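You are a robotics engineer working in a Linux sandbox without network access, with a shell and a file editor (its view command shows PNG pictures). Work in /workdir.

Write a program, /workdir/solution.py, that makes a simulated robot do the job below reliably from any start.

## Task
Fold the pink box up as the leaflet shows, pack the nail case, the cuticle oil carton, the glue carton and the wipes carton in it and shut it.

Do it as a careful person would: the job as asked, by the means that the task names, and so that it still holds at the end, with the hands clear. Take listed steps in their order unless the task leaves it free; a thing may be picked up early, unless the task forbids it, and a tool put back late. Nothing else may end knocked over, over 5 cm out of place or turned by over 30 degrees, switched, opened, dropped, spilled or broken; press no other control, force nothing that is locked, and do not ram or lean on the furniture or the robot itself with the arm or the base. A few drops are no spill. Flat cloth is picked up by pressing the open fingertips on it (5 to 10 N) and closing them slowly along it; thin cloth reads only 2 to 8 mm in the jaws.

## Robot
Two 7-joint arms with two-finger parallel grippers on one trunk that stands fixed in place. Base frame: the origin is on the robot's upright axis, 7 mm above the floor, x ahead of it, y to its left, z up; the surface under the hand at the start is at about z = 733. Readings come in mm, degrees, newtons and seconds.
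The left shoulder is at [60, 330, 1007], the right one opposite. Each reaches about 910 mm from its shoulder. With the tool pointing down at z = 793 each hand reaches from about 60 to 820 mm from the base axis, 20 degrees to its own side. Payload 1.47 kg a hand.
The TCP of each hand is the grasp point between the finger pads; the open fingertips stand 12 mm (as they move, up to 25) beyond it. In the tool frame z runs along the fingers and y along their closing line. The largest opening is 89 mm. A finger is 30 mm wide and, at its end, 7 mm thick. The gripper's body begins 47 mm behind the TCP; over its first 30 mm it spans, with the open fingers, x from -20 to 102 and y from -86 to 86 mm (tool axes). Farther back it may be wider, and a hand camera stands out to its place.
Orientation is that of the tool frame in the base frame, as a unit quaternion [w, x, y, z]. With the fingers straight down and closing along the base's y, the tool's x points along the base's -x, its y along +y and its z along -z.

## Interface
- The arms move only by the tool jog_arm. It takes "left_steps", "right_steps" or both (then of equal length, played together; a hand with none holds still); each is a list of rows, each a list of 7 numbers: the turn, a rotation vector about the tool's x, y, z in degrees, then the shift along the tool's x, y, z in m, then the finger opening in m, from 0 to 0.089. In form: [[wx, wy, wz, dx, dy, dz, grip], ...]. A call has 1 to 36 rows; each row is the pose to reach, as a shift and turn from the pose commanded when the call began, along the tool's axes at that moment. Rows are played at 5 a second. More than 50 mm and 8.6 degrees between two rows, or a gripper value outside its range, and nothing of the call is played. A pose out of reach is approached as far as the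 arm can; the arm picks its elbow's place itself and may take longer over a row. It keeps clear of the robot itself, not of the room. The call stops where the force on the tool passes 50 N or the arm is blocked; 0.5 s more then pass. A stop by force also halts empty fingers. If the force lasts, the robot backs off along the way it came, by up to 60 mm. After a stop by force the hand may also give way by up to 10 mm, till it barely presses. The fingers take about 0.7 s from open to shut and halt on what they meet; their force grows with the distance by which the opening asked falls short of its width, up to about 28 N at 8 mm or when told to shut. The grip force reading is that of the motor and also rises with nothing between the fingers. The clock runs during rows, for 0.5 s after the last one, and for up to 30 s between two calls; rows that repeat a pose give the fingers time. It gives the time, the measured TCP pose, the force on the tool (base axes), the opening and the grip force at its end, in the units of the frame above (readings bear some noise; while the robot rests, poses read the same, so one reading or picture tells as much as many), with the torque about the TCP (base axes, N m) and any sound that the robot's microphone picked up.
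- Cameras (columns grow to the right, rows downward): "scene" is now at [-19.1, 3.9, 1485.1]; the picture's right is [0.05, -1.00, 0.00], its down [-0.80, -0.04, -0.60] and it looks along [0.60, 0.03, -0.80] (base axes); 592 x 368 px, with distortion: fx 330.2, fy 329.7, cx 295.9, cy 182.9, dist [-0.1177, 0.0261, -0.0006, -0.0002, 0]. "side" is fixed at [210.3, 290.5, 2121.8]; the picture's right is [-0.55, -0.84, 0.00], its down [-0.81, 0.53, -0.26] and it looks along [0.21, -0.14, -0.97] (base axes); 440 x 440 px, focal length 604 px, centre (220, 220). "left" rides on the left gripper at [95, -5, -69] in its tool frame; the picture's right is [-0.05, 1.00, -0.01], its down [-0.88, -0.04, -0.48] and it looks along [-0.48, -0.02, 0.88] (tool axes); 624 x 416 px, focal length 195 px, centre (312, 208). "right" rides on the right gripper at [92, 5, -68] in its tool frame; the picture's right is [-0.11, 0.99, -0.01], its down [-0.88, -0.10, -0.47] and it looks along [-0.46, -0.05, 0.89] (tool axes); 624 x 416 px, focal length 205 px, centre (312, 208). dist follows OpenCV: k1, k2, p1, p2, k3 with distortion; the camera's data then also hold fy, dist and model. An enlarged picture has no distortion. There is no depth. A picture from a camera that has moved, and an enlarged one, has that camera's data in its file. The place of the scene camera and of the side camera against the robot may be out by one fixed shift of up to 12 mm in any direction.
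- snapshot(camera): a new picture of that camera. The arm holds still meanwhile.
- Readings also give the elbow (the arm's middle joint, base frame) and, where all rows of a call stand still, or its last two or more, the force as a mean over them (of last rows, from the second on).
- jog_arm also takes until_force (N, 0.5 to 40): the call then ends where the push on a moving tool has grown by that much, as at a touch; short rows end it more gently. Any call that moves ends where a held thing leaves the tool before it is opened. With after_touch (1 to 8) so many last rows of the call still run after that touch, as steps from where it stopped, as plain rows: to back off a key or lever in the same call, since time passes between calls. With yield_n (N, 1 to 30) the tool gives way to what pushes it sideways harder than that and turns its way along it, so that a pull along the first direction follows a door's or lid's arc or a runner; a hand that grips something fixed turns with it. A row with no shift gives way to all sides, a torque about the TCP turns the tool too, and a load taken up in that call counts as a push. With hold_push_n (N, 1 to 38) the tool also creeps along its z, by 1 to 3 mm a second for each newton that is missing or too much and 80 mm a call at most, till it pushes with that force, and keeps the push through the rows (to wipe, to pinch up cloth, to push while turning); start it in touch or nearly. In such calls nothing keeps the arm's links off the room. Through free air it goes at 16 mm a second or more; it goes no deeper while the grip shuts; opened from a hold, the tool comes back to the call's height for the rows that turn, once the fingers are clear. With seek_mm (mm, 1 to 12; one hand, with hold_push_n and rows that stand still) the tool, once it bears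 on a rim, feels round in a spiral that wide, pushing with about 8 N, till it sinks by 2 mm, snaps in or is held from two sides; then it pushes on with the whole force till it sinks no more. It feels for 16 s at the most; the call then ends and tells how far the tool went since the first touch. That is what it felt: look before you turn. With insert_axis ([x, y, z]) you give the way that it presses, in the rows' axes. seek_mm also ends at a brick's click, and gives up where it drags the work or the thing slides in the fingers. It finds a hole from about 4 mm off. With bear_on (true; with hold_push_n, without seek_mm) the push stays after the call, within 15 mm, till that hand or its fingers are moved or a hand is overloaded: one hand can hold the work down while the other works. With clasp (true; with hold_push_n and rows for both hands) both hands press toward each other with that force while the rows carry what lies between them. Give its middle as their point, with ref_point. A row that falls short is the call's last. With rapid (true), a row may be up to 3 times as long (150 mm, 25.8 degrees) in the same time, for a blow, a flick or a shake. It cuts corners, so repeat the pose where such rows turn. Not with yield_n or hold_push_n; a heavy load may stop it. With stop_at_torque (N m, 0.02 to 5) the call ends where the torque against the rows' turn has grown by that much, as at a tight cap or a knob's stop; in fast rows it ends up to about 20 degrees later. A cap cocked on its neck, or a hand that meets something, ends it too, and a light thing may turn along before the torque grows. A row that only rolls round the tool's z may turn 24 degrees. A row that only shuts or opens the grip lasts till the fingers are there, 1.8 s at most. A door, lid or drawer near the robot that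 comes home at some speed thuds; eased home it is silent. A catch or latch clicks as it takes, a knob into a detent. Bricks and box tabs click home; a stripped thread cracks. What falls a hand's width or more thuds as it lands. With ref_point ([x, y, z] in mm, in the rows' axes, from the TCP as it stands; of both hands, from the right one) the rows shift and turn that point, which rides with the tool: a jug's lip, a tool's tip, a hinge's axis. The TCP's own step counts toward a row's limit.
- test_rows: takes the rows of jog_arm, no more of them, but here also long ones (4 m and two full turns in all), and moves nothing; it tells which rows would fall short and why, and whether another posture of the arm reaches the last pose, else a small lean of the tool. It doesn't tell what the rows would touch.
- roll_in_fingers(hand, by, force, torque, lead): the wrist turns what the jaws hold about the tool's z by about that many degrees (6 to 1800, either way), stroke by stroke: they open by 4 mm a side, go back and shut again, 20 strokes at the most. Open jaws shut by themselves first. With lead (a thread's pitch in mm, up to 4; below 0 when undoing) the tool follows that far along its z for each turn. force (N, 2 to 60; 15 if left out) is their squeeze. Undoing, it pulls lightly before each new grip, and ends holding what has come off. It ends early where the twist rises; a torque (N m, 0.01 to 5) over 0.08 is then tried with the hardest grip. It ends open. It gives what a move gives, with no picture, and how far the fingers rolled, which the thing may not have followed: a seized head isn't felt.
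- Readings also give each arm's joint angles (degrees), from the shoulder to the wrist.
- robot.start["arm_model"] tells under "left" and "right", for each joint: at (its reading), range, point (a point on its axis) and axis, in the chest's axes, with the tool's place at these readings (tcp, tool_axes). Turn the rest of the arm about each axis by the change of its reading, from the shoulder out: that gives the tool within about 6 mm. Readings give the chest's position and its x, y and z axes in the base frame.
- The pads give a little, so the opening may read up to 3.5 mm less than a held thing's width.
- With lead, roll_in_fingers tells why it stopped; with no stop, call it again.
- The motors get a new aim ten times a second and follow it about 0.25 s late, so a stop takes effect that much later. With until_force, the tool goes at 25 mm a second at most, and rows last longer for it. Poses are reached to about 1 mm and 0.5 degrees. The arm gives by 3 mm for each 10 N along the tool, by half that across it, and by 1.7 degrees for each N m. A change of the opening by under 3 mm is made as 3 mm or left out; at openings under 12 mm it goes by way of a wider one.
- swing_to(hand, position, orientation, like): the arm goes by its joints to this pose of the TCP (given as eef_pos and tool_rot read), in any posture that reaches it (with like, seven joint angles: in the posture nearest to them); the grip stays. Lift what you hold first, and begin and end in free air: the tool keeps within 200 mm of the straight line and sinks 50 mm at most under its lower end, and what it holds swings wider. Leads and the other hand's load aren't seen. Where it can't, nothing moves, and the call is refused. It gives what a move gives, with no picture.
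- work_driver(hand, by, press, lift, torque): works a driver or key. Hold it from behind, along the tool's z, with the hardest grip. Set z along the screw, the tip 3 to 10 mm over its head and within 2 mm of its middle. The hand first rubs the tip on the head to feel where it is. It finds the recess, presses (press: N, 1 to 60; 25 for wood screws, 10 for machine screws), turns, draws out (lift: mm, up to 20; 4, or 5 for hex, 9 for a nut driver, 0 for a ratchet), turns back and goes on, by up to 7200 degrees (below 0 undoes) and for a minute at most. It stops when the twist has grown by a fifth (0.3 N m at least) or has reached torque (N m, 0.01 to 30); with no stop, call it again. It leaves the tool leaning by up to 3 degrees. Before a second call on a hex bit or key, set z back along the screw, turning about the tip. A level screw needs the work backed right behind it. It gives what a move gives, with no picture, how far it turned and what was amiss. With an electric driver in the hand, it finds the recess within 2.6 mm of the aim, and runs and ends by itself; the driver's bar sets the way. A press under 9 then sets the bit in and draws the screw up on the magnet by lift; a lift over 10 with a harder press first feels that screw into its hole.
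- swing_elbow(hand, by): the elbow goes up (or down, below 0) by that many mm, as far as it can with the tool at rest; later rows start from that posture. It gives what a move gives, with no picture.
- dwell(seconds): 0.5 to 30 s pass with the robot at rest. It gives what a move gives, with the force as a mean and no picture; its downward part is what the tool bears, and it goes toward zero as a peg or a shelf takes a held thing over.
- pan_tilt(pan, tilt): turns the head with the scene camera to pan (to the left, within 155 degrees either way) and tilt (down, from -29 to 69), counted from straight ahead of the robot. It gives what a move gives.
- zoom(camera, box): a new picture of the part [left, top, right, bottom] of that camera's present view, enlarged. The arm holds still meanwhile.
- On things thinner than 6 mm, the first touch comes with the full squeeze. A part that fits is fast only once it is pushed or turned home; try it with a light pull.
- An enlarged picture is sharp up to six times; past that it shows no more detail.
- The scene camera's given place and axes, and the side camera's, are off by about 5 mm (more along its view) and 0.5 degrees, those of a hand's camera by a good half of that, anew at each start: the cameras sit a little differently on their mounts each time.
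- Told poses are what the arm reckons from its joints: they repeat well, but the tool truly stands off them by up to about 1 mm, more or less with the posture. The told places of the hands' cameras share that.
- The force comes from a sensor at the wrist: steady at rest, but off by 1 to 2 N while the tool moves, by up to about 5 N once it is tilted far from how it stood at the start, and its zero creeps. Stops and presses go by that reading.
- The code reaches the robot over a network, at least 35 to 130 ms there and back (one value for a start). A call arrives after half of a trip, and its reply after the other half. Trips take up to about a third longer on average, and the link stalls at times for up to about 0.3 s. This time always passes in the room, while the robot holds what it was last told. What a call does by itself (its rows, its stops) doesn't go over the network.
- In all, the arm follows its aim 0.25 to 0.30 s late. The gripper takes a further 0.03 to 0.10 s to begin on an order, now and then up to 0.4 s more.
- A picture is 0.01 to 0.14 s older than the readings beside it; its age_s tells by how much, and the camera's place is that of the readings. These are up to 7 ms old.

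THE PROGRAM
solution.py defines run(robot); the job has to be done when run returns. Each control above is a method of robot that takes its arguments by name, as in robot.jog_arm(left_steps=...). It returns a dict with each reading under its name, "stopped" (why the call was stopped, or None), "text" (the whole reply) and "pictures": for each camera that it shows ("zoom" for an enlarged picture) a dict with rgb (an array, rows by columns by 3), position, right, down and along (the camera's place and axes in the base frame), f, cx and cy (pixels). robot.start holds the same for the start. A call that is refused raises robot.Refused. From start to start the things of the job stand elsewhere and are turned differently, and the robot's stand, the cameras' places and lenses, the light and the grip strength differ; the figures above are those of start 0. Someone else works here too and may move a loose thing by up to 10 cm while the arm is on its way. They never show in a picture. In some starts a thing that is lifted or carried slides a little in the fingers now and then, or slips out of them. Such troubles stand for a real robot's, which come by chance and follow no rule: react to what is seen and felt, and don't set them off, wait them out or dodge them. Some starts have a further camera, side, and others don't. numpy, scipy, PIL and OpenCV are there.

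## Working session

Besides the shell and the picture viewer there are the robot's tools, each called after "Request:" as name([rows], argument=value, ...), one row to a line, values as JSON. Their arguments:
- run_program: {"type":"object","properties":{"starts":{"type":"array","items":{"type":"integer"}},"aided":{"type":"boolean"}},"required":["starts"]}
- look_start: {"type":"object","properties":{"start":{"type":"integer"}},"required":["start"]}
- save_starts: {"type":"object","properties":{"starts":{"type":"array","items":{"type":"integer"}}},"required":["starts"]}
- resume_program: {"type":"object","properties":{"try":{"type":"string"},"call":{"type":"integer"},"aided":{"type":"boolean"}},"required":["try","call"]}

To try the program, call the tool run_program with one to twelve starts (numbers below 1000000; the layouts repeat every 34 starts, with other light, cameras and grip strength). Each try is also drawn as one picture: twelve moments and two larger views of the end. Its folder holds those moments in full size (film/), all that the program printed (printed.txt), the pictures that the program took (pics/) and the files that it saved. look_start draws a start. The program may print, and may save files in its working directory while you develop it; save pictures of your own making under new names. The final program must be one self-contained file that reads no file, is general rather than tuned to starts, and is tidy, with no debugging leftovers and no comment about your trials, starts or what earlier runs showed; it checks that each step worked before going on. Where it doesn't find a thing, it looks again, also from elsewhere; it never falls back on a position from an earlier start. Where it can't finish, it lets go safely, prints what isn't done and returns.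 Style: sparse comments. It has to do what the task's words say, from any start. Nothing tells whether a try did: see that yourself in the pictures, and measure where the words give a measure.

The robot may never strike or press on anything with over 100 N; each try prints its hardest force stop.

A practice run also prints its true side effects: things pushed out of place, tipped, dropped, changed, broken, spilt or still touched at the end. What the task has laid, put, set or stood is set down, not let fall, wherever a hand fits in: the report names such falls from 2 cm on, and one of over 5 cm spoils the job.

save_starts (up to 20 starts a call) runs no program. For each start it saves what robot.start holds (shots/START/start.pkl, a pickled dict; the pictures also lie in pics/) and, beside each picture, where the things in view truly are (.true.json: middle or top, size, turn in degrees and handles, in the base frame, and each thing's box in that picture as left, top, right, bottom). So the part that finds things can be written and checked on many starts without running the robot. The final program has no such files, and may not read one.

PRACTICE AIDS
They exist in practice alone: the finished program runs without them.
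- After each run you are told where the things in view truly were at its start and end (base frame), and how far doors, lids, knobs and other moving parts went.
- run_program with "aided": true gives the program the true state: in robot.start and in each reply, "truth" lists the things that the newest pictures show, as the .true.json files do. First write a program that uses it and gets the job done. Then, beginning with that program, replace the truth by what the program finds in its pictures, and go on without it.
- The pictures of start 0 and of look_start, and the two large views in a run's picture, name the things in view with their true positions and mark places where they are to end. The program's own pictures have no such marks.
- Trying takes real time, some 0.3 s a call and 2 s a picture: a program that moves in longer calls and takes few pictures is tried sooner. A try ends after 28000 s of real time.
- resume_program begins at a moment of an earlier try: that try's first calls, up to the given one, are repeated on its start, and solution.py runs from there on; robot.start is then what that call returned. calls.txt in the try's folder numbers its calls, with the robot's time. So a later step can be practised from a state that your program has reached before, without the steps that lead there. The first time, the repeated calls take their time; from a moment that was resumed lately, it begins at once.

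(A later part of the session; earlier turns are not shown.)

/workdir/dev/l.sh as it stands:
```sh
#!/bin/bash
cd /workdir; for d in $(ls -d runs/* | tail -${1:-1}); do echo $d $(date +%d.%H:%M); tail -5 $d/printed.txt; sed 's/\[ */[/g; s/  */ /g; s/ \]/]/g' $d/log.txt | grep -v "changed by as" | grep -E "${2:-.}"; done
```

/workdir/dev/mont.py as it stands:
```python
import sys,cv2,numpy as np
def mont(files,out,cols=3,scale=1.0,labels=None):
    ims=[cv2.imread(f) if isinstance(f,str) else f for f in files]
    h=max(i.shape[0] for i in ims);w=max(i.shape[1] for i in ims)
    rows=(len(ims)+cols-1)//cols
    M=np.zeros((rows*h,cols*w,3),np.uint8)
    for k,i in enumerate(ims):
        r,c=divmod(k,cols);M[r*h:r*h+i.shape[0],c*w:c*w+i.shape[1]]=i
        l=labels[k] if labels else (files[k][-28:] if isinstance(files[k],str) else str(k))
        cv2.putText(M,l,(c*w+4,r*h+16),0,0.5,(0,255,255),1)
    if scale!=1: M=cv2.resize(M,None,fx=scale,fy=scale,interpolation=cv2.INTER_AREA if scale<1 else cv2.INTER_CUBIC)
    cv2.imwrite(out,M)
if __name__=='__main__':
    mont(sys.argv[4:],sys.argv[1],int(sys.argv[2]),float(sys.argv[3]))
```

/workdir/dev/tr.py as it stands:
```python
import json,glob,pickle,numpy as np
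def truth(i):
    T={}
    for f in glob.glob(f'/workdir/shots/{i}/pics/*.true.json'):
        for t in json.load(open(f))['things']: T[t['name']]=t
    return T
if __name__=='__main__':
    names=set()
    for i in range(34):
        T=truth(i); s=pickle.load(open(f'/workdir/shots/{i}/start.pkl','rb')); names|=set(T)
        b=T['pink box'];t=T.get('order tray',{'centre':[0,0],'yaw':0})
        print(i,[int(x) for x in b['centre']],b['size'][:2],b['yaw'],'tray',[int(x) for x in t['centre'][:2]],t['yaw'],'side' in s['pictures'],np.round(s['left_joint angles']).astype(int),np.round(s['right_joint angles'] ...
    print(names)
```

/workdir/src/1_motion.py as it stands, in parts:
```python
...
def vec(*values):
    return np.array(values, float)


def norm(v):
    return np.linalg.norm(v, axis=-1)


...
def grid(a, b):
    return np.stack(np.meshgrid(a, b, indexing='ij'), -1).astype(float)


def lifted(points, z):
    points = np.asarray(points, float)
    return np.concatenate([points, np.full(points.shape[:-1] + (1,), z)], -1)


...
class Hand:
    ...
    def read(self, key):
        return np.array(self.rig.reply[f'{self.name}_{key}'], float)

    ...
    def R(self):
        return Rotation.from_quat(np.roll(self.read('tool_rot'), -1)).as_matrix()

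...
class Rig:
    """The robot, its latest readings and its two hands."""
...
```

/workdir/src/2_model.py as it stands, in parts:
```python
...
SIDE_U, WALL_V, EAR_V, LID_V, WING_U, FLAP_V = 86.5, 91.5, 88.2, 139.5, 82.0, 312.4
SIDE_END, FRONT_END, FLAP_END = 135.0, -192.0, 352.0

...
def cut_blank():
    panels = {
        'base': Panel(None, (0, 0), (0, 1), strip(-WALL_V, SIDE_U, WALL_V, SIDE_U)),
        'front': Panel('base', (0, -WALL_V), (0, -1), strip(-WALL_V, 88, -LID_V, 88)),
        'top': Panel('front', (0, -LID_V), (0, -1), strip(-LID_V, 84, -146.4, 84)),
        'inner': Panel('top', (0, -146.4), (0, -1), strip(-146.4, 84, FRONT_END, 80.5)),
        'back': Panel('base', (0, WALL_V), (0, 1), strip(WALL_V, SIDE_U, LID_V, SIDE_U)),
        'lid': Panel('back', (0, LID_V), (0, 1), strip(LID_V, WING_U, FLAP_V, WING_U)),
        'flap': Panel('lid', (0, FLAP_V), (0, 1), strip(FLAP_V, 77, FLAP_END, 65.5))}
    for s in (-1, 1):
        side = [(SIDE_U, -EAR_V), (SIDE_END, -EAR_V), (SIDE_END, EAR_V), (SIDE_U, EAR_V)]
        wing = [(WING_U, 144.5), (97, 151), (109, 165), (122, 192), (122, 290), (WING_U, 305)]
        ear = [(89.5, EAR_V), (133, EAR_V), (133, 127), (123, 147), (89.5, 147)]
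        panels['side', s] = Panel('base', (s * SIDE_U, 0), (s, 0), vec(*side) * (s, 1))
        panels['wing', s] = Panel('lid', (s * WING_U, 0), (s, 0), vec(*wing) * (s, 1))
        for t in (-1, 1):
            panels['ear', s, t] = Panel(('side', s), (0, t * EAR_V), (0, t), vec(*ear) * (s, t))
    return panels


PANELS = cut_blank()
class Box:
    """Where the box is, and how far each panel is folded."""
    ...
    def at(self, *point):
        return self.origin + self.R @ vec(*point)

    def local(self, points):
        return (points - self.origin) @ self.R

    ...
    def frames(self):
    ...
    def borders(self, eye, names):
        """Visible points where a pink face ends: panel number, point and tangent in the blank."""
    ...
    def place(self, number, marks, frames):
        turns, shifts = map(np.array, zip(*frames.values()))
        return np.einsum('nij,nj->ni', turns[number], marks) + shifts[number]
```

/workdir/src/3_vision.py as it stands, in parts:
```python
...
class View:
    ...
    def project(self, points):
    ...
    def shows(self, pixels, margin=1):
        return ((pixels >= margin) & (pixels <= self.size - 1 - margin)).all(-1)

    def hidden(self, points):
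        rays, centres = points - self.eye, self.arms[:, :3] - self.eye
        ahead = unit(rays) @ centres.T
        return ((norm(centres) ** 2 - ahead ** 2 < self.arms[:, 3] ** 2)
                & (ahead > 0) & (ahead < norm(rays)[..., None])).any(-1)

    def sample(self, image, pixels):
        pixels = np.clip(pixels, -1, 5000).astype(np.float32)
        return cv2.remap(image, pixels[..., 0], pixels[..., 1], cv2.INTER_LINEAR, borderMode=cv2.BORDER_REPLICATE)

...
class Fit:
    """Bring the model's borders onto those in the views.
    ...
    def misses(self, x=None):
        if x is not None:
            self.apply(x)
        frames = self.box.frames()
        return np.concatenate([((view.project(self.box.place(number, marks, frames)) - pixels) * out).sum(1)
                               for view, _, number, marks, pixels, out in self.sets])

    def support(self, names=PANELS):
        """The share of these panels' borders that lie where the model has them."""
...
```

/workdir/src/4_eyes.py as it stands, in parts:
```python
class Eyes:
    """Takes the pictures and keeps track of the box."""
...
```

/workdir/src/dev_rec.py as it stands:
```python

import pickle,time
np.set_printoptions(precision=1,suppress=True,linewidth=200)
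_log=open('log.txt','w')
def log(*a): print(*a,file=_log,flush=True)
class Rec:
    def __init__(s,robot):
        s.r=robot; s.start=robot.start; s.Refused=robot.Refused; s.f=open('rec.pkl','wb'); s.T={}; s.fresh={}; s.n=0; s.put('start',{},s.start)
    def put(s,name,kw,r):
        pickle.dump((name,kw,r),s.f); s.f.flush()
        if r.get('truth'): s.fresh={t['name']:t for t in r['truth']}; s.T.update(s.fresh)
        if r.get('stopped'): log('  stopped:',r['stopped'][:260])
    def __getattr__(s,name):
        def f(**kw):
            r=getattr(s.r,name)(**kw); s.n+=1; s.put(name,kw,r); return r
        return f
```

Request:
run_program(starts=[9,24,27,7], aided=true)

```text
start 9: the program ran to its end; ended at 30 s after 23 calls; force stops 0; side effects: none; picture: runs/058_start9/film.png
truly, at the start (base frame, mm): pink box middle [499.0, 432.0, 734.0], turned 11.0 degrees; nail case middle [644.0, -21.0, 747.0], turned 129.0 degrees; pink box inside top [498.0, 433.0, 736.0], turned 11.0 degrees; cuticle oil carton middle [595.0, 27.0, 748.0], turned -120.0 degrees; glue carton middle [549.0, 68.0, 747.0], turned -134.0 degrees; wipes carton middle [533.0, 129.0, 747.0], turned 179.0 degrees; order tray middle [587.0, 51.0, 738.0], turned 135.0 degrees; pink box front wall middle [520.0, 318.0, 734.0], turned to -0.0 degrees (shut 90.0, open 0.0); pink box right side middle [607.0, 452.0, 734.0], turned to 0.0 degrees (shut 90.0, open 0.0); pink box left side middle [390.0, 411.0, 734.0], turned to 0.0 degrees (shut 90.0, open 0.0); pink box wall top middle [526.0, 291.0, 734.0], turned to -0.0 degrees (shut 90.0, open 0.0); pink box back wall middle [477.0, 545.0, 734.0], turned to -0.0 degrees (shut 90.0, open 0.0); pink box right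 front ear middle [629.0, 337.0, 734.0], turned to -0.0 degrees (shut 90.0, open 0.0); pink box inner wall middle [531.0, 264.0, 734.0], turned to 0.0 degrees (shut 90.0, open 0.0); pink box left front ear middle [412.0, 295.0, 734.0], turned to -0.0 degrees (shut 90.0, open 0.0); pink box right back ear middle [586.0, 565.0, 734.0], turned to 0.0 degrees (shut 90.0, open 0.0)
truly, at the end (base frame, mm): pink box middle [499.0, 431.0, 735.0], turned 11.0 degrees; nail case middle [644.0, -21.0, 747.0], turned 129.0 degrees; pink box inside top [499.0, 433.0, 736.0], turned 11.0 degrees; cuticle oil carton middle [595.0, 27.0, 748.0], turned -120.0 degrees; glue carton middle [549.0, 68.0, 747.0], turned -134.0 degrees; wipes carton middle [533.0, 129.0, 747.0], turned 179.0 degrees; pink box back wall middle [477.0, 545.0, 735.0], turned to -0.0 degrees (shut 90.0, open 0.0); pink box right side middle [608.0, 452.0, 735.0], turned to 0.0 degrees (shut 90.0, open 0.0); pink box left side middle [390.0, 411.0, 735.0], turned to 0.0 degrees (shut 90.0, open 0.0); pink box right back ear middle [586.0, 565.0, 735.0], turned to 0.0 degrees (shut 90.0, open 0.0); pink box left back ear middle [369.0, 524.0, 735.0], turned to 0.0 degrees (shut 90.0, open 0.0); pink box front wall middle [521.0, 318.0, 735.0], turned to 0.0 degrees (shut 90.0, open 0.0); pink box wall top middle [526.0, 291.0, 735.0], turned to -0.0 degrees (shut 90.0, open 0.0); pink box right front ear middle [630.0, 337.0, 735.0], turned to 0.0 degrees (shut 90.0, open 0.0); pink box left front ear middle [412.0, 295.0, 735.0], turned to 0.0 degrees (shut 90.0, open 0.0); pink box lid middle [457.0, 654.0, 734.0], turned to -0.0 degrees (shut 90.0, open 0.0)
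truly, parts that move: pink box front wall turns from 90 (shut) to 0 (open) degrees: -0 at the start, -0 to -0 on the way, 0 at the end; pink box right side turns from 90 (shut) to 0 (open) degrees: 0 at the start, 0 to 0 on the way, 0 at the end; pink box left side turns from 90 (shut) to 0 (open) degrees: 0 at the start, 0 to 0 on the way, 0 at the end; pink box wall top turns from 90 (shut) to 0 (open) degrees: -0 at the start, -0 to -0 on the way, -0 at the end; pink box back wall turns from 90 (shut) to 0 (open) degrees: -0 at the start, -0 to -0 on the way, -0 at the end; pink box right front ear turns from 90 (shut) to 0 (open) degrees: -0 at the start, -0 to -0 on the way, 0 at the end; pink box inner wall turns from 90 (shut) to 0 (open) degrees: 0 at the start, 0 to 0 on the way, 0 at the end; pink box left front ear turns from 90 (shut) to 0 (open) degrees: -0 at the start, -0 to -0 on the way, 0 at the end

start 24: the program ran to its end; ended at 28 s after 23 calls; force stops 0; side effects: none; picture: runs/058_start24/film.png
truly, at the start (base frame, mm): pink box middle [473.0, 345.0, 735.0], turned 25.0 degrees; nail case middle [707.0, -89.0, 746.0], turned 88.0 degrees; pink box inside top [472.0, 347.0, 736.0], turned 25.0 degrees; cuticle oil carton middle [666.0, -29.0, 749.0], turned -175.0 degrees; glue carton middle [655.0, 10.0, 747.0], turned -172.0 degrees; wipes carton middle [651.0, 74.0, 746.0], turned -15.0 degrees; pink box back wall middle [424.0, 450.0, 735.0], turned to -0.0 degrees (shut 90.0, open 0.0); pink box right back ear middle [524.0, 496.0, 735.0], turned to 0.0 degrees (shut 90.0, open 0.0); pink box right side middle [573.0, 392.0, 735.0], turned to 0.0 degrees (shut 90.0, open 0.0); pink box left back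 ear middle [324.0, 403.0, 735.0], turned to 0.0 degrees (shut 90.0, open 0.0); pink box left side middle [372.0, 299.0, 735.0], turned to 0.0 degrees (shut 90.0, open 0.0); pink box lid middle [377.0, 550.0, 735.0], turned to -0.0 degrees (shut 90.0, open 0.0); pink box right lid wing middle [467.0, 596.0, 735.0], turned to 0.0 degrees (shut 90.0, open 0.0); pink box front wall middle [521.0, 240.0, 735.0], turned to -0.0 degrees (shut 90.0, open 0.0); pink box right front ear middle [622.0, 285.0, 735.0], turned to -0.0 degrees (shut 90.0, open 0.0); pink box wall top middle [533.0, 215.0, 735.0], turned to -0.0 degrees (shut 90.0, open 0.0)
truly, at the end (base frame, mm): pink box middle [473.0, 345.0, 735.0], turned 25.0 degrees; nail case middle [707.0, -89.0, 746.0], turned 88.0 degrees; pink box inside top [472.0, 347.0, 736.0], turned 25.0 degrees; cuticle oil carton middle [666.0, -29.0, 749.0], turned -175.0 degrees; glue carton middle [655.0, 10.0, 747.0], turned -172.0 degrees; wipes carton middle [651.0, 74.0, 746.0], turned -15.0 degrees; pink box back wall middle [424.0, 450.0, 735.0], turned to 0.0 degrees (shut 90.0, open 0.0); pink box right side middle [573.0, 392.0, 735.0], turned to 0.0 degrees (shut 90.0, open 0.0); pink box left side middle [372.0, 299.0, 735.0], turned to 0.0 degrees (shut 90.0, open 0.0); pink box right back ear middle [524.0, 496.0, 735.0], turned to 0.0 degrees (shut 90.0, open 0.0); pink box left back ear middle [324.0, 403.0, 735.0], turned to 0.0 degrees (shut 90.0, open 0.0); pink box front wall middle [521.0, 240.0, 735.0], turned to 0.0 degrees (shut 90.0, open 0.0); pink box wall top middle [533.0, 215.0, 735.0], turned to -0.0 degrees (shut 90.0, open 0.0); pink box right front ear middle [622.0, 285.0, 735.0], turned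 to 0.0 degrees (shut 90.0, open 0.0); pink box left front ear middle [422.0, 192.0, 735.0], turned to 0.0 degrees (shut 90.0, open 0.0); pink box inner wall middle [544.0, 191.0, 735.0], turned to -0.0 degrees (shut 90.0, open 0.0)
truly, parts that move: pink box back wall turns from 90 (shut) to 0 (open) degrees: -0 at the start, -0 to -0 on the way, 0 at the end; pink box right back ear turns from 90 (shut) to 0 (open) degrees: 0 at the start, 0 to 0 on the way, 0 at the end; pink box right side turns from 90 (shut) to 0 (open) degrees: 0 at the start, 0 to 0 on the way, 0 at the end; pink box left back ear turns from 90 (shut) to 0 (open) degrees: 0 at the start, 0 to 0 on the way, 0 at the end; pink box left side turns from 90 (shut) to 0 (open) degrees: 0 at the start, 0 to 0 on the way, 0 at the end; pink box lid turns from 90 (shut) to 0 (open) degrees: -0 at the start, -0 to -0 on the way, -0 at the end; pink box right lid wing turns from 90 (shut) to 0 (open) degrees: 0 at the start, 0 to 0 on the way, 0 at the end; pink box front wall turns from 90 (shut) to 0 (open) degrees: -0 at the start, -0 to -0 on the way, 0 at the end

start 27: the program ran to its end; ended at 26 s after 23 calls; force stops 0; side effects: none; picture: runs/058_start27/film.png
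truly, at the start (base frame, mm): pink box middle [508.0, 245.0, 751.0], turned -152.0 degrees; nail case middle [466.0, -192.0, 763.0], turned 128.0 degrees; pink box inside top [509.0, 243.0, 753.0], turned -152.0 degrees; cuticle oil carton middle [540.0, -179.0, 766.0], turned 85.0 degrees; glue carton middle [593.0, -220.0, 764.0], turned 57.0 degrees; wipes carton middle [672.0, -194.0, 763.0], turned 75.0 degrees; pink box right side middle [410.0, 193.0, 751.0], turned to 0.0 degrees (shut 90.0, open 0.0); pink box right back ear middle [464.0, 91.0, 751.0], turned to 0.0 degrees (shut 90.0, open 0.0); order tray middle [561.0, -195.0, 754.0], turned -7.0 degrees; pink box back wall middle [562.0, 142.0, 751.0], turned to -0.0 degrees (shut 90.0, open 0.0); pink box right front ear middle [356.0, 298.0, 751.0], turned to -0.0 degrees (shut 90.0, open 0.0); pink box right lid wing middle [525.0, -5.0, 751.0], turned to 0.0 degrees (shut 90.0, open 0.0); pink box front wall middle [455.0, 347.0, 751.0], turned to -0.0 degrees (shut 90.0, open 0.0); pink box lid middle [613.0, 44.0, 751.0], turned to 0.0 degrees (shut 90.0, open 0.0); pink box wall top middle [442.0, 372.0, 751.0], turned to -0.0 degrees (shut 90.0, open 0.0); pink box left side middle [606.0, 296.0, 751.0], turned to 0.0 degrees (shut 90.0, open 0.0)
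truly, at the end (base frame, mm): pink box middle [508.0, 245.0, 751.0], turned -153.0 degrees; nail case middle [466.0, -192.0, 763.0], turned 128.0 degrees; pink box inside top [509.0, 243.0, 753.0], turned -153.0 degrees; cuticle oil carton middle [540.0, -179.0, 766.0], turned 85.0 degrees; glue carton middle [593.0, -220.0, 764.0], turned 57.0 degrees; wipes carton middle [672.0, -194.0, 763.0], turned 75.0 degrees; pink box back wall middle [562.0, 142.0, 751.0], turned to -0.0 degrees (shut 90.0, open 0.0); pink box right side middle [410.0, 193.0, 751.0], turned to 0.0 degrees (shut 90.0, open 0.0); pink box left side middle [607.0, 296.0, 751.0], turned to 0.0 degrees (shut 90.0, open 0.0); pink box right back ear middle [464.0, 91.0, 751.0], turned to 0.0 degrees (shut 90.0, open 0.0); pink box left back ear middle [660.0, 193.0, 751.0], turned to 0.0 degrees (shut 90.0, open 0.0); pink box front wall middle [455.0, 347.0, 751.0], turned to 0.0 degrees (shut 90.0, open 0.0); pink box wall top middle [442.0, 372.0, 751.0], turned to -0.0 degrees (shut 90.0, open 0.0); pink box right front ear middle [356.0, 298.0, 751.0], turned to 0.0 degrees (shut 90.0, open 0.0); pink box right lid wing middle [525.0, -6.0, 751.0], turned to 0.0 degrees (shut 90.0, open 0.0); pink box left front ear middle [552.0, 400.0, 751.0], turned to 0.0 degrees (shut 90.0, open 0.0)
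truly, parts that move: pink box right side turns from 90 (shut) to 0 (open) degrees: 0 at the start, 0 to 0 on the way, 0 at the end; pink box right back ear turns from 90 (shut) to 0 (open) degrees: 0 at the start, 0 to 0 on the way, 0 at the end; pink box back wall turns from 90 (shut) to 0 (open) degrees: -0 at the start, -0 to -0 on the way, -0 at the end; pink box right front ear turns from 90 (shut) to 0 (open) degrees: -0 at the start, -0 to -0 on the way, 0 at the end; pink box right lid wing turns from 90 (shut) to 0 (open) degrees: 0 at the start, 0 to 0 on the way, 0 at the end; pink box front wall turns from 90 (shut) to 0 (open) degrees: -0 at the start, -0 to -0 on the way, 0 at the end; pink box lid turns from 90 (shut) to 0 (open) degrees: 0 at the start, 0 to 0 on the way, 0 at the end; pink box wall top turns from 90 (shut) to 0 (open) degrees: -0 at the start, -0 to -0 on the way, -0 at the end

start 7: the program ran to its end; ended at 31 s after 23 calls; force stops 0; side effects: none; picture: runs/058_start7/film.png
truly, at the start (base frame, mm): pink box middle [645.0, 252.0, 747.0], turned 14.0 degrees; nail case middle [658.0, -238.0, 758.0], turned -154.0 degrees; pink box inside top [645.0, 253.0, 748.0], turned 14.0 degrees; cuticle oil carton middle [572.0, -133.0, 762.0], turned 45.0 degrees; glue carton middle [641.0, -164.0, 759.0], turned 49.0 degrees; wipes carton middle [559.0, -80.0, 758.0], turned 37.0 degrees; pink box left side middle [538.0, 225.0, 747.0], turned to 0.0 degrees (shut 90.0, open 0.0); pink box left back ear middle [510.0, 336.0, 747.0], turned to 0.0 degrees (shut 90.0, open 0.0); order tray middle [610.0, -163.0, 750.0], turned 137.0 degrees; pink box left front ear middle [567.0, 111.0, 747.0], turned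 to 0.0 degrees (shut 90.0, open 0.0); pink box left lid wing middle [491.0, 450.0, 747.0], turned to 0.0 degrees (shut 90.0, open 0.0); pink box back wall middle [617.0, 364.0, 747.0], turned to -0.0 degrees (shut 90.0, open 0.0); pink box front wall middle [673.0, 139.0, 747.0], turned to -0.0 degrees (shut 90.0, open 0.0); pink box lid middle [590.0, 471.0, 747.0], turned to -0.0 degrees (shut 90.0, open 0.0); pink box wall top middle [680.0, 113.0, 747.0], turned to -0.0 degrees (shut 90.0, open 0.0); pink box inner wall middle [687.0, 87.0, 747.0], turned to 0.0 degrees (shut 90.0, open 0.0)
truly, at the end (base frame, mm): pink box middle [645.0, 252.0, 747.0], turned 14.0 degrees; nail case middle [658.0, -238.0, 758.0], turned -154.0 degrees; pink box inside top [645.0, 253.0, 749.0], turned 14.0 degrees; cuticle oil carton middle [572.0, -133.0, 762.0], turned 45.0 degrees; glue carton middle [641.0, -164.0, 759.0], turned 49.0 degrees; wipes carton middle [559.0, -80.0, 758.0], turned 37.0 degrees; pink box back wall middle [617.0, 364.0, 747.0], turned to 0.0 degrees (shut 90.0, open 0.0); pink box left side middle [538.0, 225.0, 747.0], turned to 0.0 degrees (shut 90.0, open 0.0); pink box right side middle [753.0, 279.0, 747.0], turned to 0.0 degrees (shut 90.0, open 0.0); pink box left back ear middle [510.0, 336.0, 747.0], turned to 0.0 degrees (shut 90.0, open 0.0); pink box right back ear middle [724.0, 390.0, 747.0], turned to 0.0 degrees (shut 90.0, open 0.0); pink box front wall middle [674.0, 139.0, 747.0], turned to 0.0 degrees (shut 90.0, open 0.0); pink box wall top middle [680.0, 113.0, 747.0], turned to -0.0 degrees (shut 90.0, open 0.0); pink box left front ear middle [567.0, 111.0, 747.0], turned to 0.0 degrees (shut 90.0, open 0.0); pink box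 right front ear middle [781.0, 165.0, 747.0], turned to 0.0 degrees (shut 90.0, open 0.0); pink box inner wall middle [687.0, 87.0, 747.0], turned to -0.0 degrees (shut 90.0, open 0.0)
truly, parts that move: pink box left side turns from 90 (shut) to 0 (open) degrees: 0 at the start, 0 to 0 on the way, 0 at the end; pink box left back ear turns from 90 (shut) to 0 (open) degrees: 0 at the start, 0 to 0 on the way, 0 at the end; pink box left front ear turns from 90 (shut) to 0 (open) degrees: 0 at the start, 0 to 0 on the way, 0 at the end; pink box left lid wing turns from 90 (shut) to 0 (open) degrees: 0 at the start, 0 to 0 on the way, 0 at the end; pink box back wall turns from 90 (shut) to 0 (open) degrees: -0 at the start, -0 to -0 on the way, 0 at the end; pink box front wall turns from 90 (shut) to 0 (open) degrees: -0 at the start, -0 to -0 on the way, 0 at the end; pink box lid turns from 90 (shut) to 0 (open) degrees: -0 at the start, -0 to -0 on the way, -0 at the end; pink box wall top turns from 90 (shut) to 0 (open) degrees: -0 at the start, -0 to -0 on the way, -0 at the end
```

```bash
cd /workdir && dev/l.sh 4; ls -la runs/*start7
```

```text
runs/058_start24 04.15:28
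[-0.8 -14.2 0.8 106.2 0. 88.1 0.] 3.7
[-1.8 -14.3 1.5 106.4 0.3 87.8 -0.5] 7.4
[473.6 345.2 730.2] 25.007533322976172
733.6413601349979 [-0.1 -0.1 0.5]
733.6413601349979 [0. -0. 0.3] [733.0, 736.0]
27.9 24.677024602890015
runs/058_start27 04.15:28
[0.5 -14.4 -0.3 106.6 -0.3 87.6 0.2] 3.7
[0.1 -14.1 0. 106.3 -0.2 87.9 0.1] 7.3
[507.8 245.6 748.6] -152.41114127115623
749.6413601349979 [-0.1 0.1 0.4]
749.7413601349979 [-0.2 0. 0.4] [750.0, 753.0]
26.2 23.544557809829712
runs/058_start7 04.15:28
[0. -14.3 0.1 106.4 -0.1 87.8 0.3] 3.6
[1.9 -14.5 -1.8 106.6 -0.3 87.6 0.2] 7.5
[644.9 251.5 744.3] 14.271433590273547
745.6413601349979 [-0.4 0.2 0.5]
745.7413601349979 [-0.3 0.3 0.3] [745.0, 749.0]
31.0 27.56464910507202
runs/058_start9 04.15:28
[-0.1 -14.3 0.2 106.5 -0.1 87.8 0.3] 4.2
[2.6 -14.5 -2. 106.5 -0.7 87.8 0.8] 7.8
[499.6 431.7 730.] 10.809599978482565
733.1413601349979 [0. 0. 0.4]
733.1413601349979 [0. 0.1 0.3] [733.0, 736.0]
30.3 26.435052156448364
total 12148
drwxr-xr-x  4 agent agent     4096 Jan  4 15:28 .
drwxr-xr-x 62 agent agent     4096 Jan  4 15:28 ..
-rw-r--r--  1 agent agent      398 Jan  1  1970 calls.txt
drwxr-xr-x  2 agent agent     4096 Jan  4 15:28 film
-rw-r--r--  1 agent agent  1517140 Jan  1  1970 film.png
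-rw-r--r--  1 agent agent      416 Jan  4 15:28 log.txt
drwxr-xr-x  2 agent agent     4096 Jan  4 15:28 pics
-rw-r--r--  1 agent agent        0 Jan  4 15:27 printed.txt
-rw-r--r--  1 agent agent 10862632 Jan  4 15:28 rec.pkl
-rw-r--r--  1 agent agent    28216 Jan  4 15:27 solution.py
```

```bash
cd /workdir
cat > dev/off.py <<'E'
import sys,time,pickle,glob,os; os.environ['OMP_NUM_THREADS']='1'; sys.path.insert(0,'/workdir/dev')
from tr import truth
from mont import mont
for f in sorted(glob.glob('/workdir/src/[0-9]_*.py')): exec(compile(open(f).read(),f,'exec'))
np.set_printoptions(precision=1,suppress=True,linewidth=200)
def load(d):
    out=[]; f=open(d+'/rec.pkl','rb')
    while True:
        try: out.append(pickle.load(f))
        except EOFError: return out
class Fake:
    Refused=KeyError
    def __init__(s,start): s.start=start
def views_of(d,upto=None):
    rec=load(d); rig=Rig(Fake(rec[0][2])); eyes=Eyes(rig); V=[]; T={}
    for i,(n,kw,r) in enumerate(rec[:upto]):
        if 'left_eef_pos' in r: rig.reply=r
        T={**T,**{t['name']:t for t in r.get('truth',[])}}
        if n in('snapshot','zoom'):
            v=eyes.view(kw['camera'],list(r['pictures'].values())[0]); v.T=T; v.i=i; v.kind=n; v.reply=rig.reply; V.append(v)
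    return eyes,V,rec
def draw(fit,k=2):
    ims=[]; fr=fit.box.frames()
    for view,_,number,marks,pixels,out in fit.sets:
        im=cv2.resize(view.data['rgb'][...,::-1].copy(),None,fx=k,fy=k,interpolation=cv2.INTER_CUBIC)
        n,m,_=fit.box.borders(view.eye,list(PANELS))
        for p in view.project(fit.box.place(n,m,fr)):
            if abs(p).max()<3000: cv2.circle(im,tuple(((p+.5)*k).astype(int).tolist()),1,(255,0,0),-1)
        q=view.project(fit.box.place(number,marks,fr))
        for p,e in zip(pixels,((q-pixels)*out).sum(1)): cv2.circle(im,tuple(((p+.5)*k).astype(int).tolist()),1,(0,200,0) if abs(e)<2.5 else (0,255,255),-1)
        ims.append(im)
    return ims
E
cat > /tmp/t2.py <<'E'
exec(open('/workdir/dev/off.py').read())
acc={}; tops=[]
for st,z in((9,732.9),(24,733.3),(27,749.6),(7,745.4)):
    eyes,V,rec=views_of(f'runs/058_start{st}'); T=truth(st)['pink box']
    f=Fit(Box(vec(*T['centre'][:2],z),T['yaw']),V[1:],PANELS,cameras=list(eyes.cameras.values()),height_doubt=.01,reaches=(25,15,7,3,3))
    print(st,f.box.local(vec(*T['centre'])),round(f.box.yaw-T['yaw'],2),round(f.support(),2),f.misses().std().round(2),[c.error for c in eyes.cameras.values()])
    fr=f.box.frames()
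    for view,_,number,marks,pixels,out in f.sets:
        if view.camera.name=='scene' and view.kind!='zoom': continue
        for n,m,px,o in zip(number,marks,pixels,out):
            name=list(PANELS)[n]; P=PANELS[name]; e=abs(P.normals[2:]@m-P.offsets[2:]).argmin(); w=f.box.at(*m); a=view.project(w); d=view.project(w+f.box.R@P.normals[2+e])-a
            key=(name if isinstance(name,str) else name[::2],tuple(((P.outline[e]+P.outline[(e+1)%len(P.outline)])/2*(np.sign(m[0]),1)).round().astype(int).tolist()))
            acc.setdefault(key,[]).append(((px-a)@o/(d@o),view.camera.name=='scene'))
    for v in V[-4:]:
        P=lifted(grid(np.arange(-150,150,1/3),np.arange(-220,380,1/3)),3)@f.box.R.T+f.box.origin; px=v.project(P); w=v.shows(px)/norm(P-v.eye)**6
        tops.append((v.sample(v.colour,px)*w[...,None],w))
for k,v in acc.items():
    v=np.array(v)
    if len(v)>30: print(k,len(v),'%.2f %.2f'%(np.median(v[v[:,1]==0,0]),np.median(v[v[:,1]==1,0])))
E
python3 /tmp/t2.py; python3 -c "
exec(open('/workdir/dev/off.py').read())
eyes,V,rec=views_of('runs/058_start9'); mont([v.data['rgb'][...,::-1] for v in V[1:]],'v/a.png',4,.75)"
```

```text
9 [0.1 1.1 1.1] -0.12 0.81 1.11 [array([ 0.3, -0.2, -0.5, -2.9, -0.7,  7.1]), array([ 0.3, -0. ,  0.1, -0.9,  2.4, -2.1]), array([ 0.1,  0.2,  0. , -3.2,  0.7, -6.8])]
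24 [0.3 0.4 1.7] 0.01 0.82 1.02 [array([ 0.3,  0.6, -0.2,  1.9, 10.6,  1.6]), array([ 0.3, -0.1, -0. ,  2.1,  1.5,  3.3]), array([ 0.1,  0.2, -0.4, -0.5,  1.8, -2. ])]
27 [-0.2  0.5  1.4] -0.41 0.79 1.02 [array([ 0.5, -0.2, -0. , -1.1,  6.4, -1.7]), array([-0. , -0.1, -0.3, -1.2, -3.6, -4.7]), array([-0.2,  0.1, -0.1,  0.5,  1. ,  1.5])]
7 [0.6 0.7 1.6] 0.28 0.77 1.04 [array([  0.1,  -0.1,  -0.2, -10.8,   5.9,   7.1]), array([ 0.3, -0.1, -0.2, -1. , -1.8, -0.3]), array([ 0.2,  0. , -0.1,  1.7,  2.6,  0.9])]
('top', (84, -143)) 57 -0.53 -0.73
('inner', (82, -169)) 487 0.27 0.29
('inner', (0, -192)) 911 0.76 0.09
('back', (86, 116)) 364 -1.40 -0.86
('lid', (82, 226)) 102 1.02 0.85
('lid', (0, 312)) 41 1.45 0.67
('flap', (71, 332)) 382 0.22 0.33
('flap', (0, 352)) 609 0.14 -0.16
(('side',), (135, 0)) 2122 -0.26 -0.15
(('wing',), (90, 148)) 176 -1.45 -1.03
(('wing',), (103, 158)) 200 -0.71 -0.35
(('wing',), (116, 178)) 305 0.25 0.66
(('wing',), (122, 241)) 1098 -0.05 0.18
(('wing',), (102, 298)) 401 0.90 0.56
(('ear', -1), (133, -108)) 395 0.03 0.02
(('ear', -1), (128, -137)) 205 0.14 0.06
(('ear', -1), (106, -147)) 346 0.77 0.05
(('ear', -1), (90, -118)) 191 -1.87 -1.23
(('ear', 1), (133, 108)) 423 -0.23 -0.18
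(('ear', 1), (128, 137)) 235 -1.68 -1.59
(('ear', 1), (106, 147)) 316 -2.79 -3.10
(('ear', 1), (90, 118)) 548 -1.44 -1.03
('front', (88, -116)) 81 -1.09 -1.11
```

View /workdir/v/a.png

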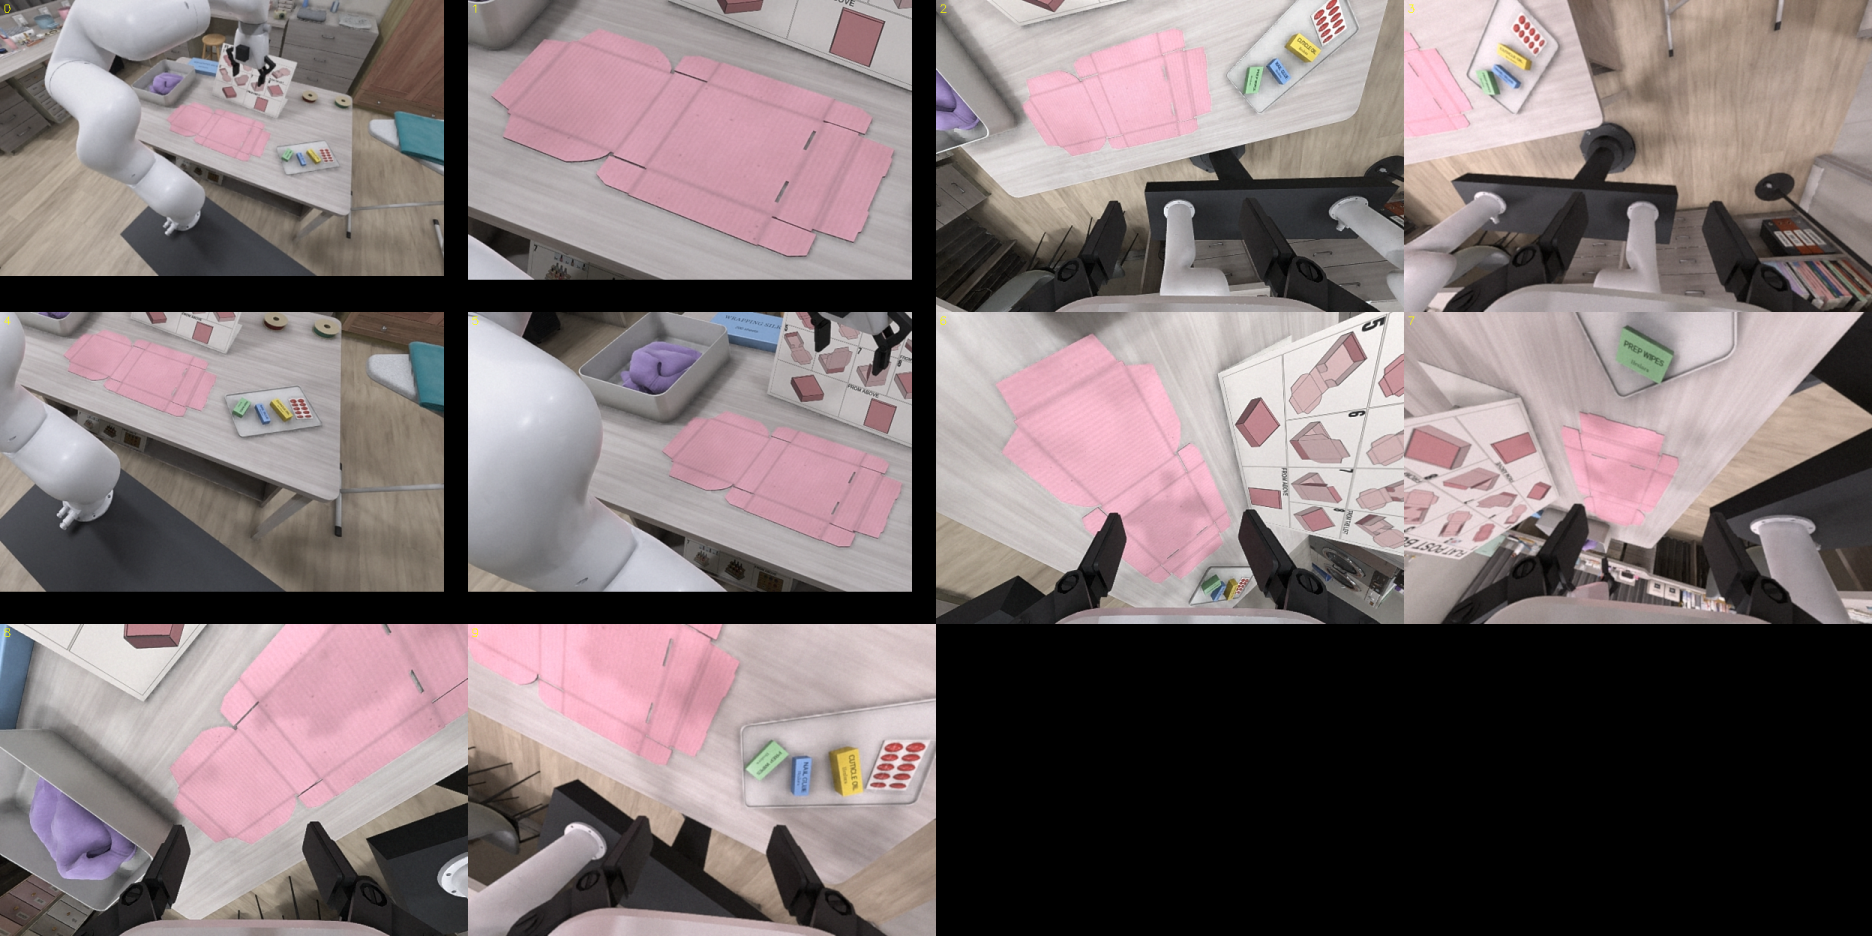

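```bash
cd /workdir && python3 - <<'E'
s=open('src/2_model.py').read()
s=s.replace("135.0, -192.0, 352.0","134.8, -192.9, 351.4")
s=s.replace("[(WING_U, 144.5), (97, 151), (109, 165), (122, 192), (122, 290), (WING_U, 305)]","[(WING_U, 145.3), (96, 151.3), (109, 164.5), (122, 190), (122, 290.2), (WING_U, 305.2)]")
s=s.replace("        ear = [(89.5, EAR_V), (133, EAR_V), (133, 127), (123, 147), (89.5, 147)]\n","")
s=s.replace("        for t in (-1, 1):\n","        for t, end in ((-1, 148), (1, 143.5)):\n            ear = [(89.8, EAR_V), (132.9, EAR_V), (132.9, end - 19.5), (123, end), (89.8, end)]\n")
open('src/2_model.py','w').write(s)
E
cat > /tmp/t3.py <<'E'
exec(open('/workdir/dev/off.py').read())
D=[]
for i in range(34):
    S=pickle.load(open(f'shots/{i}/start.pkl','rb')); T=truth(i)['pink box']; eyes=Eyes(Rig(Fake(S)))
    V=[eyes.view(k,S['pictures'][k]) for k in eyes.cameras]; b=Box(vec(*T['centre'])-Z*1.5,T['yaw'])
    f=Fit(b,V,PANELS,cameras=list(eyes.cameras.values()),reaches=(30,20,12,6,3)); 
    D.append(([c.error for c in eyes.cameras.values()],f.box.origin,f.box.yaw))
pickle.dump(D,open('dev/cal.pkl','wb'))
E
python3 /tmp/t3.py; cat >> dev/off.py <<'E'
def shot(i):
    S=pickle.load(open(f'/workdir/shots/{i}/start.pkl','rb')); eyes=Eyes(Rig(Fake(S))); e,o,y=pickle.load(open('/workdir/dev/cal.pkl','rb'))[i]
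    for c,x in zip(eyes.cameras.values(),e): c.error=x
    eyes.box=Box(o,y); return eyes,[eyes.view(k,S['pictures'][k]) for k in eyes.cameras]
def surveyed(d):
    eyes,V,rec=views_of(d); st=int(d.split('start')[1]); T=truth(st%34)['pink box']; T=V[0].T.get('pink box',T)
    eyes.box=Fit(Box(vec(*T['centre'])-Z*1.5,T['yaw']),V[1:11],PANELS,cameras=list(eyes.cameras.values()),reaches=(25,15,7,3)).box
    return eyes,V
E
cat > /tmp/t4.py <<'E'
exec(open('/workdir/dev/off.py').read())
ims=[]
def maps(eyes,V):
    P=lifted(grid(np.arange(950,200,-2.5),np.arange(950,-450,-2.5)),eyes.box.origin[2]); out=[]
    for v in V:
        px=v.project(P); ok=v.shows(px,2)&~cv2.resize(np.uint8(v.hidden(P[::4,::4])),P.shape[1::-1]).astype(bool)
        g=cv2.GaussianBlur(v.sample(v.rgb.mean(2),px),(0,0),.6); k=np.ones((5,5),np.uint8)
        e=1-cv2.erode(g,k)/(cv2.dilate(g,k)+1); im=cv2.applyColorMap(np.uint8(np.clip(e/.3,0,1)*255),cv2.COLORMAP_JET)*ok[...,None]; out.append(im)
    return out
for st in(9,7,27):
    eyes,V=surveyed(f'runs/058_start{st}'); ims+=maps(eyes,[V[3],V[5],V[6]])
for i in(1,19): ims+=maps(*shot(i))
mont(ims,'v/a.png',3,.9)
E
python3 /tmp/t4.py
```

```text
(no output)
```

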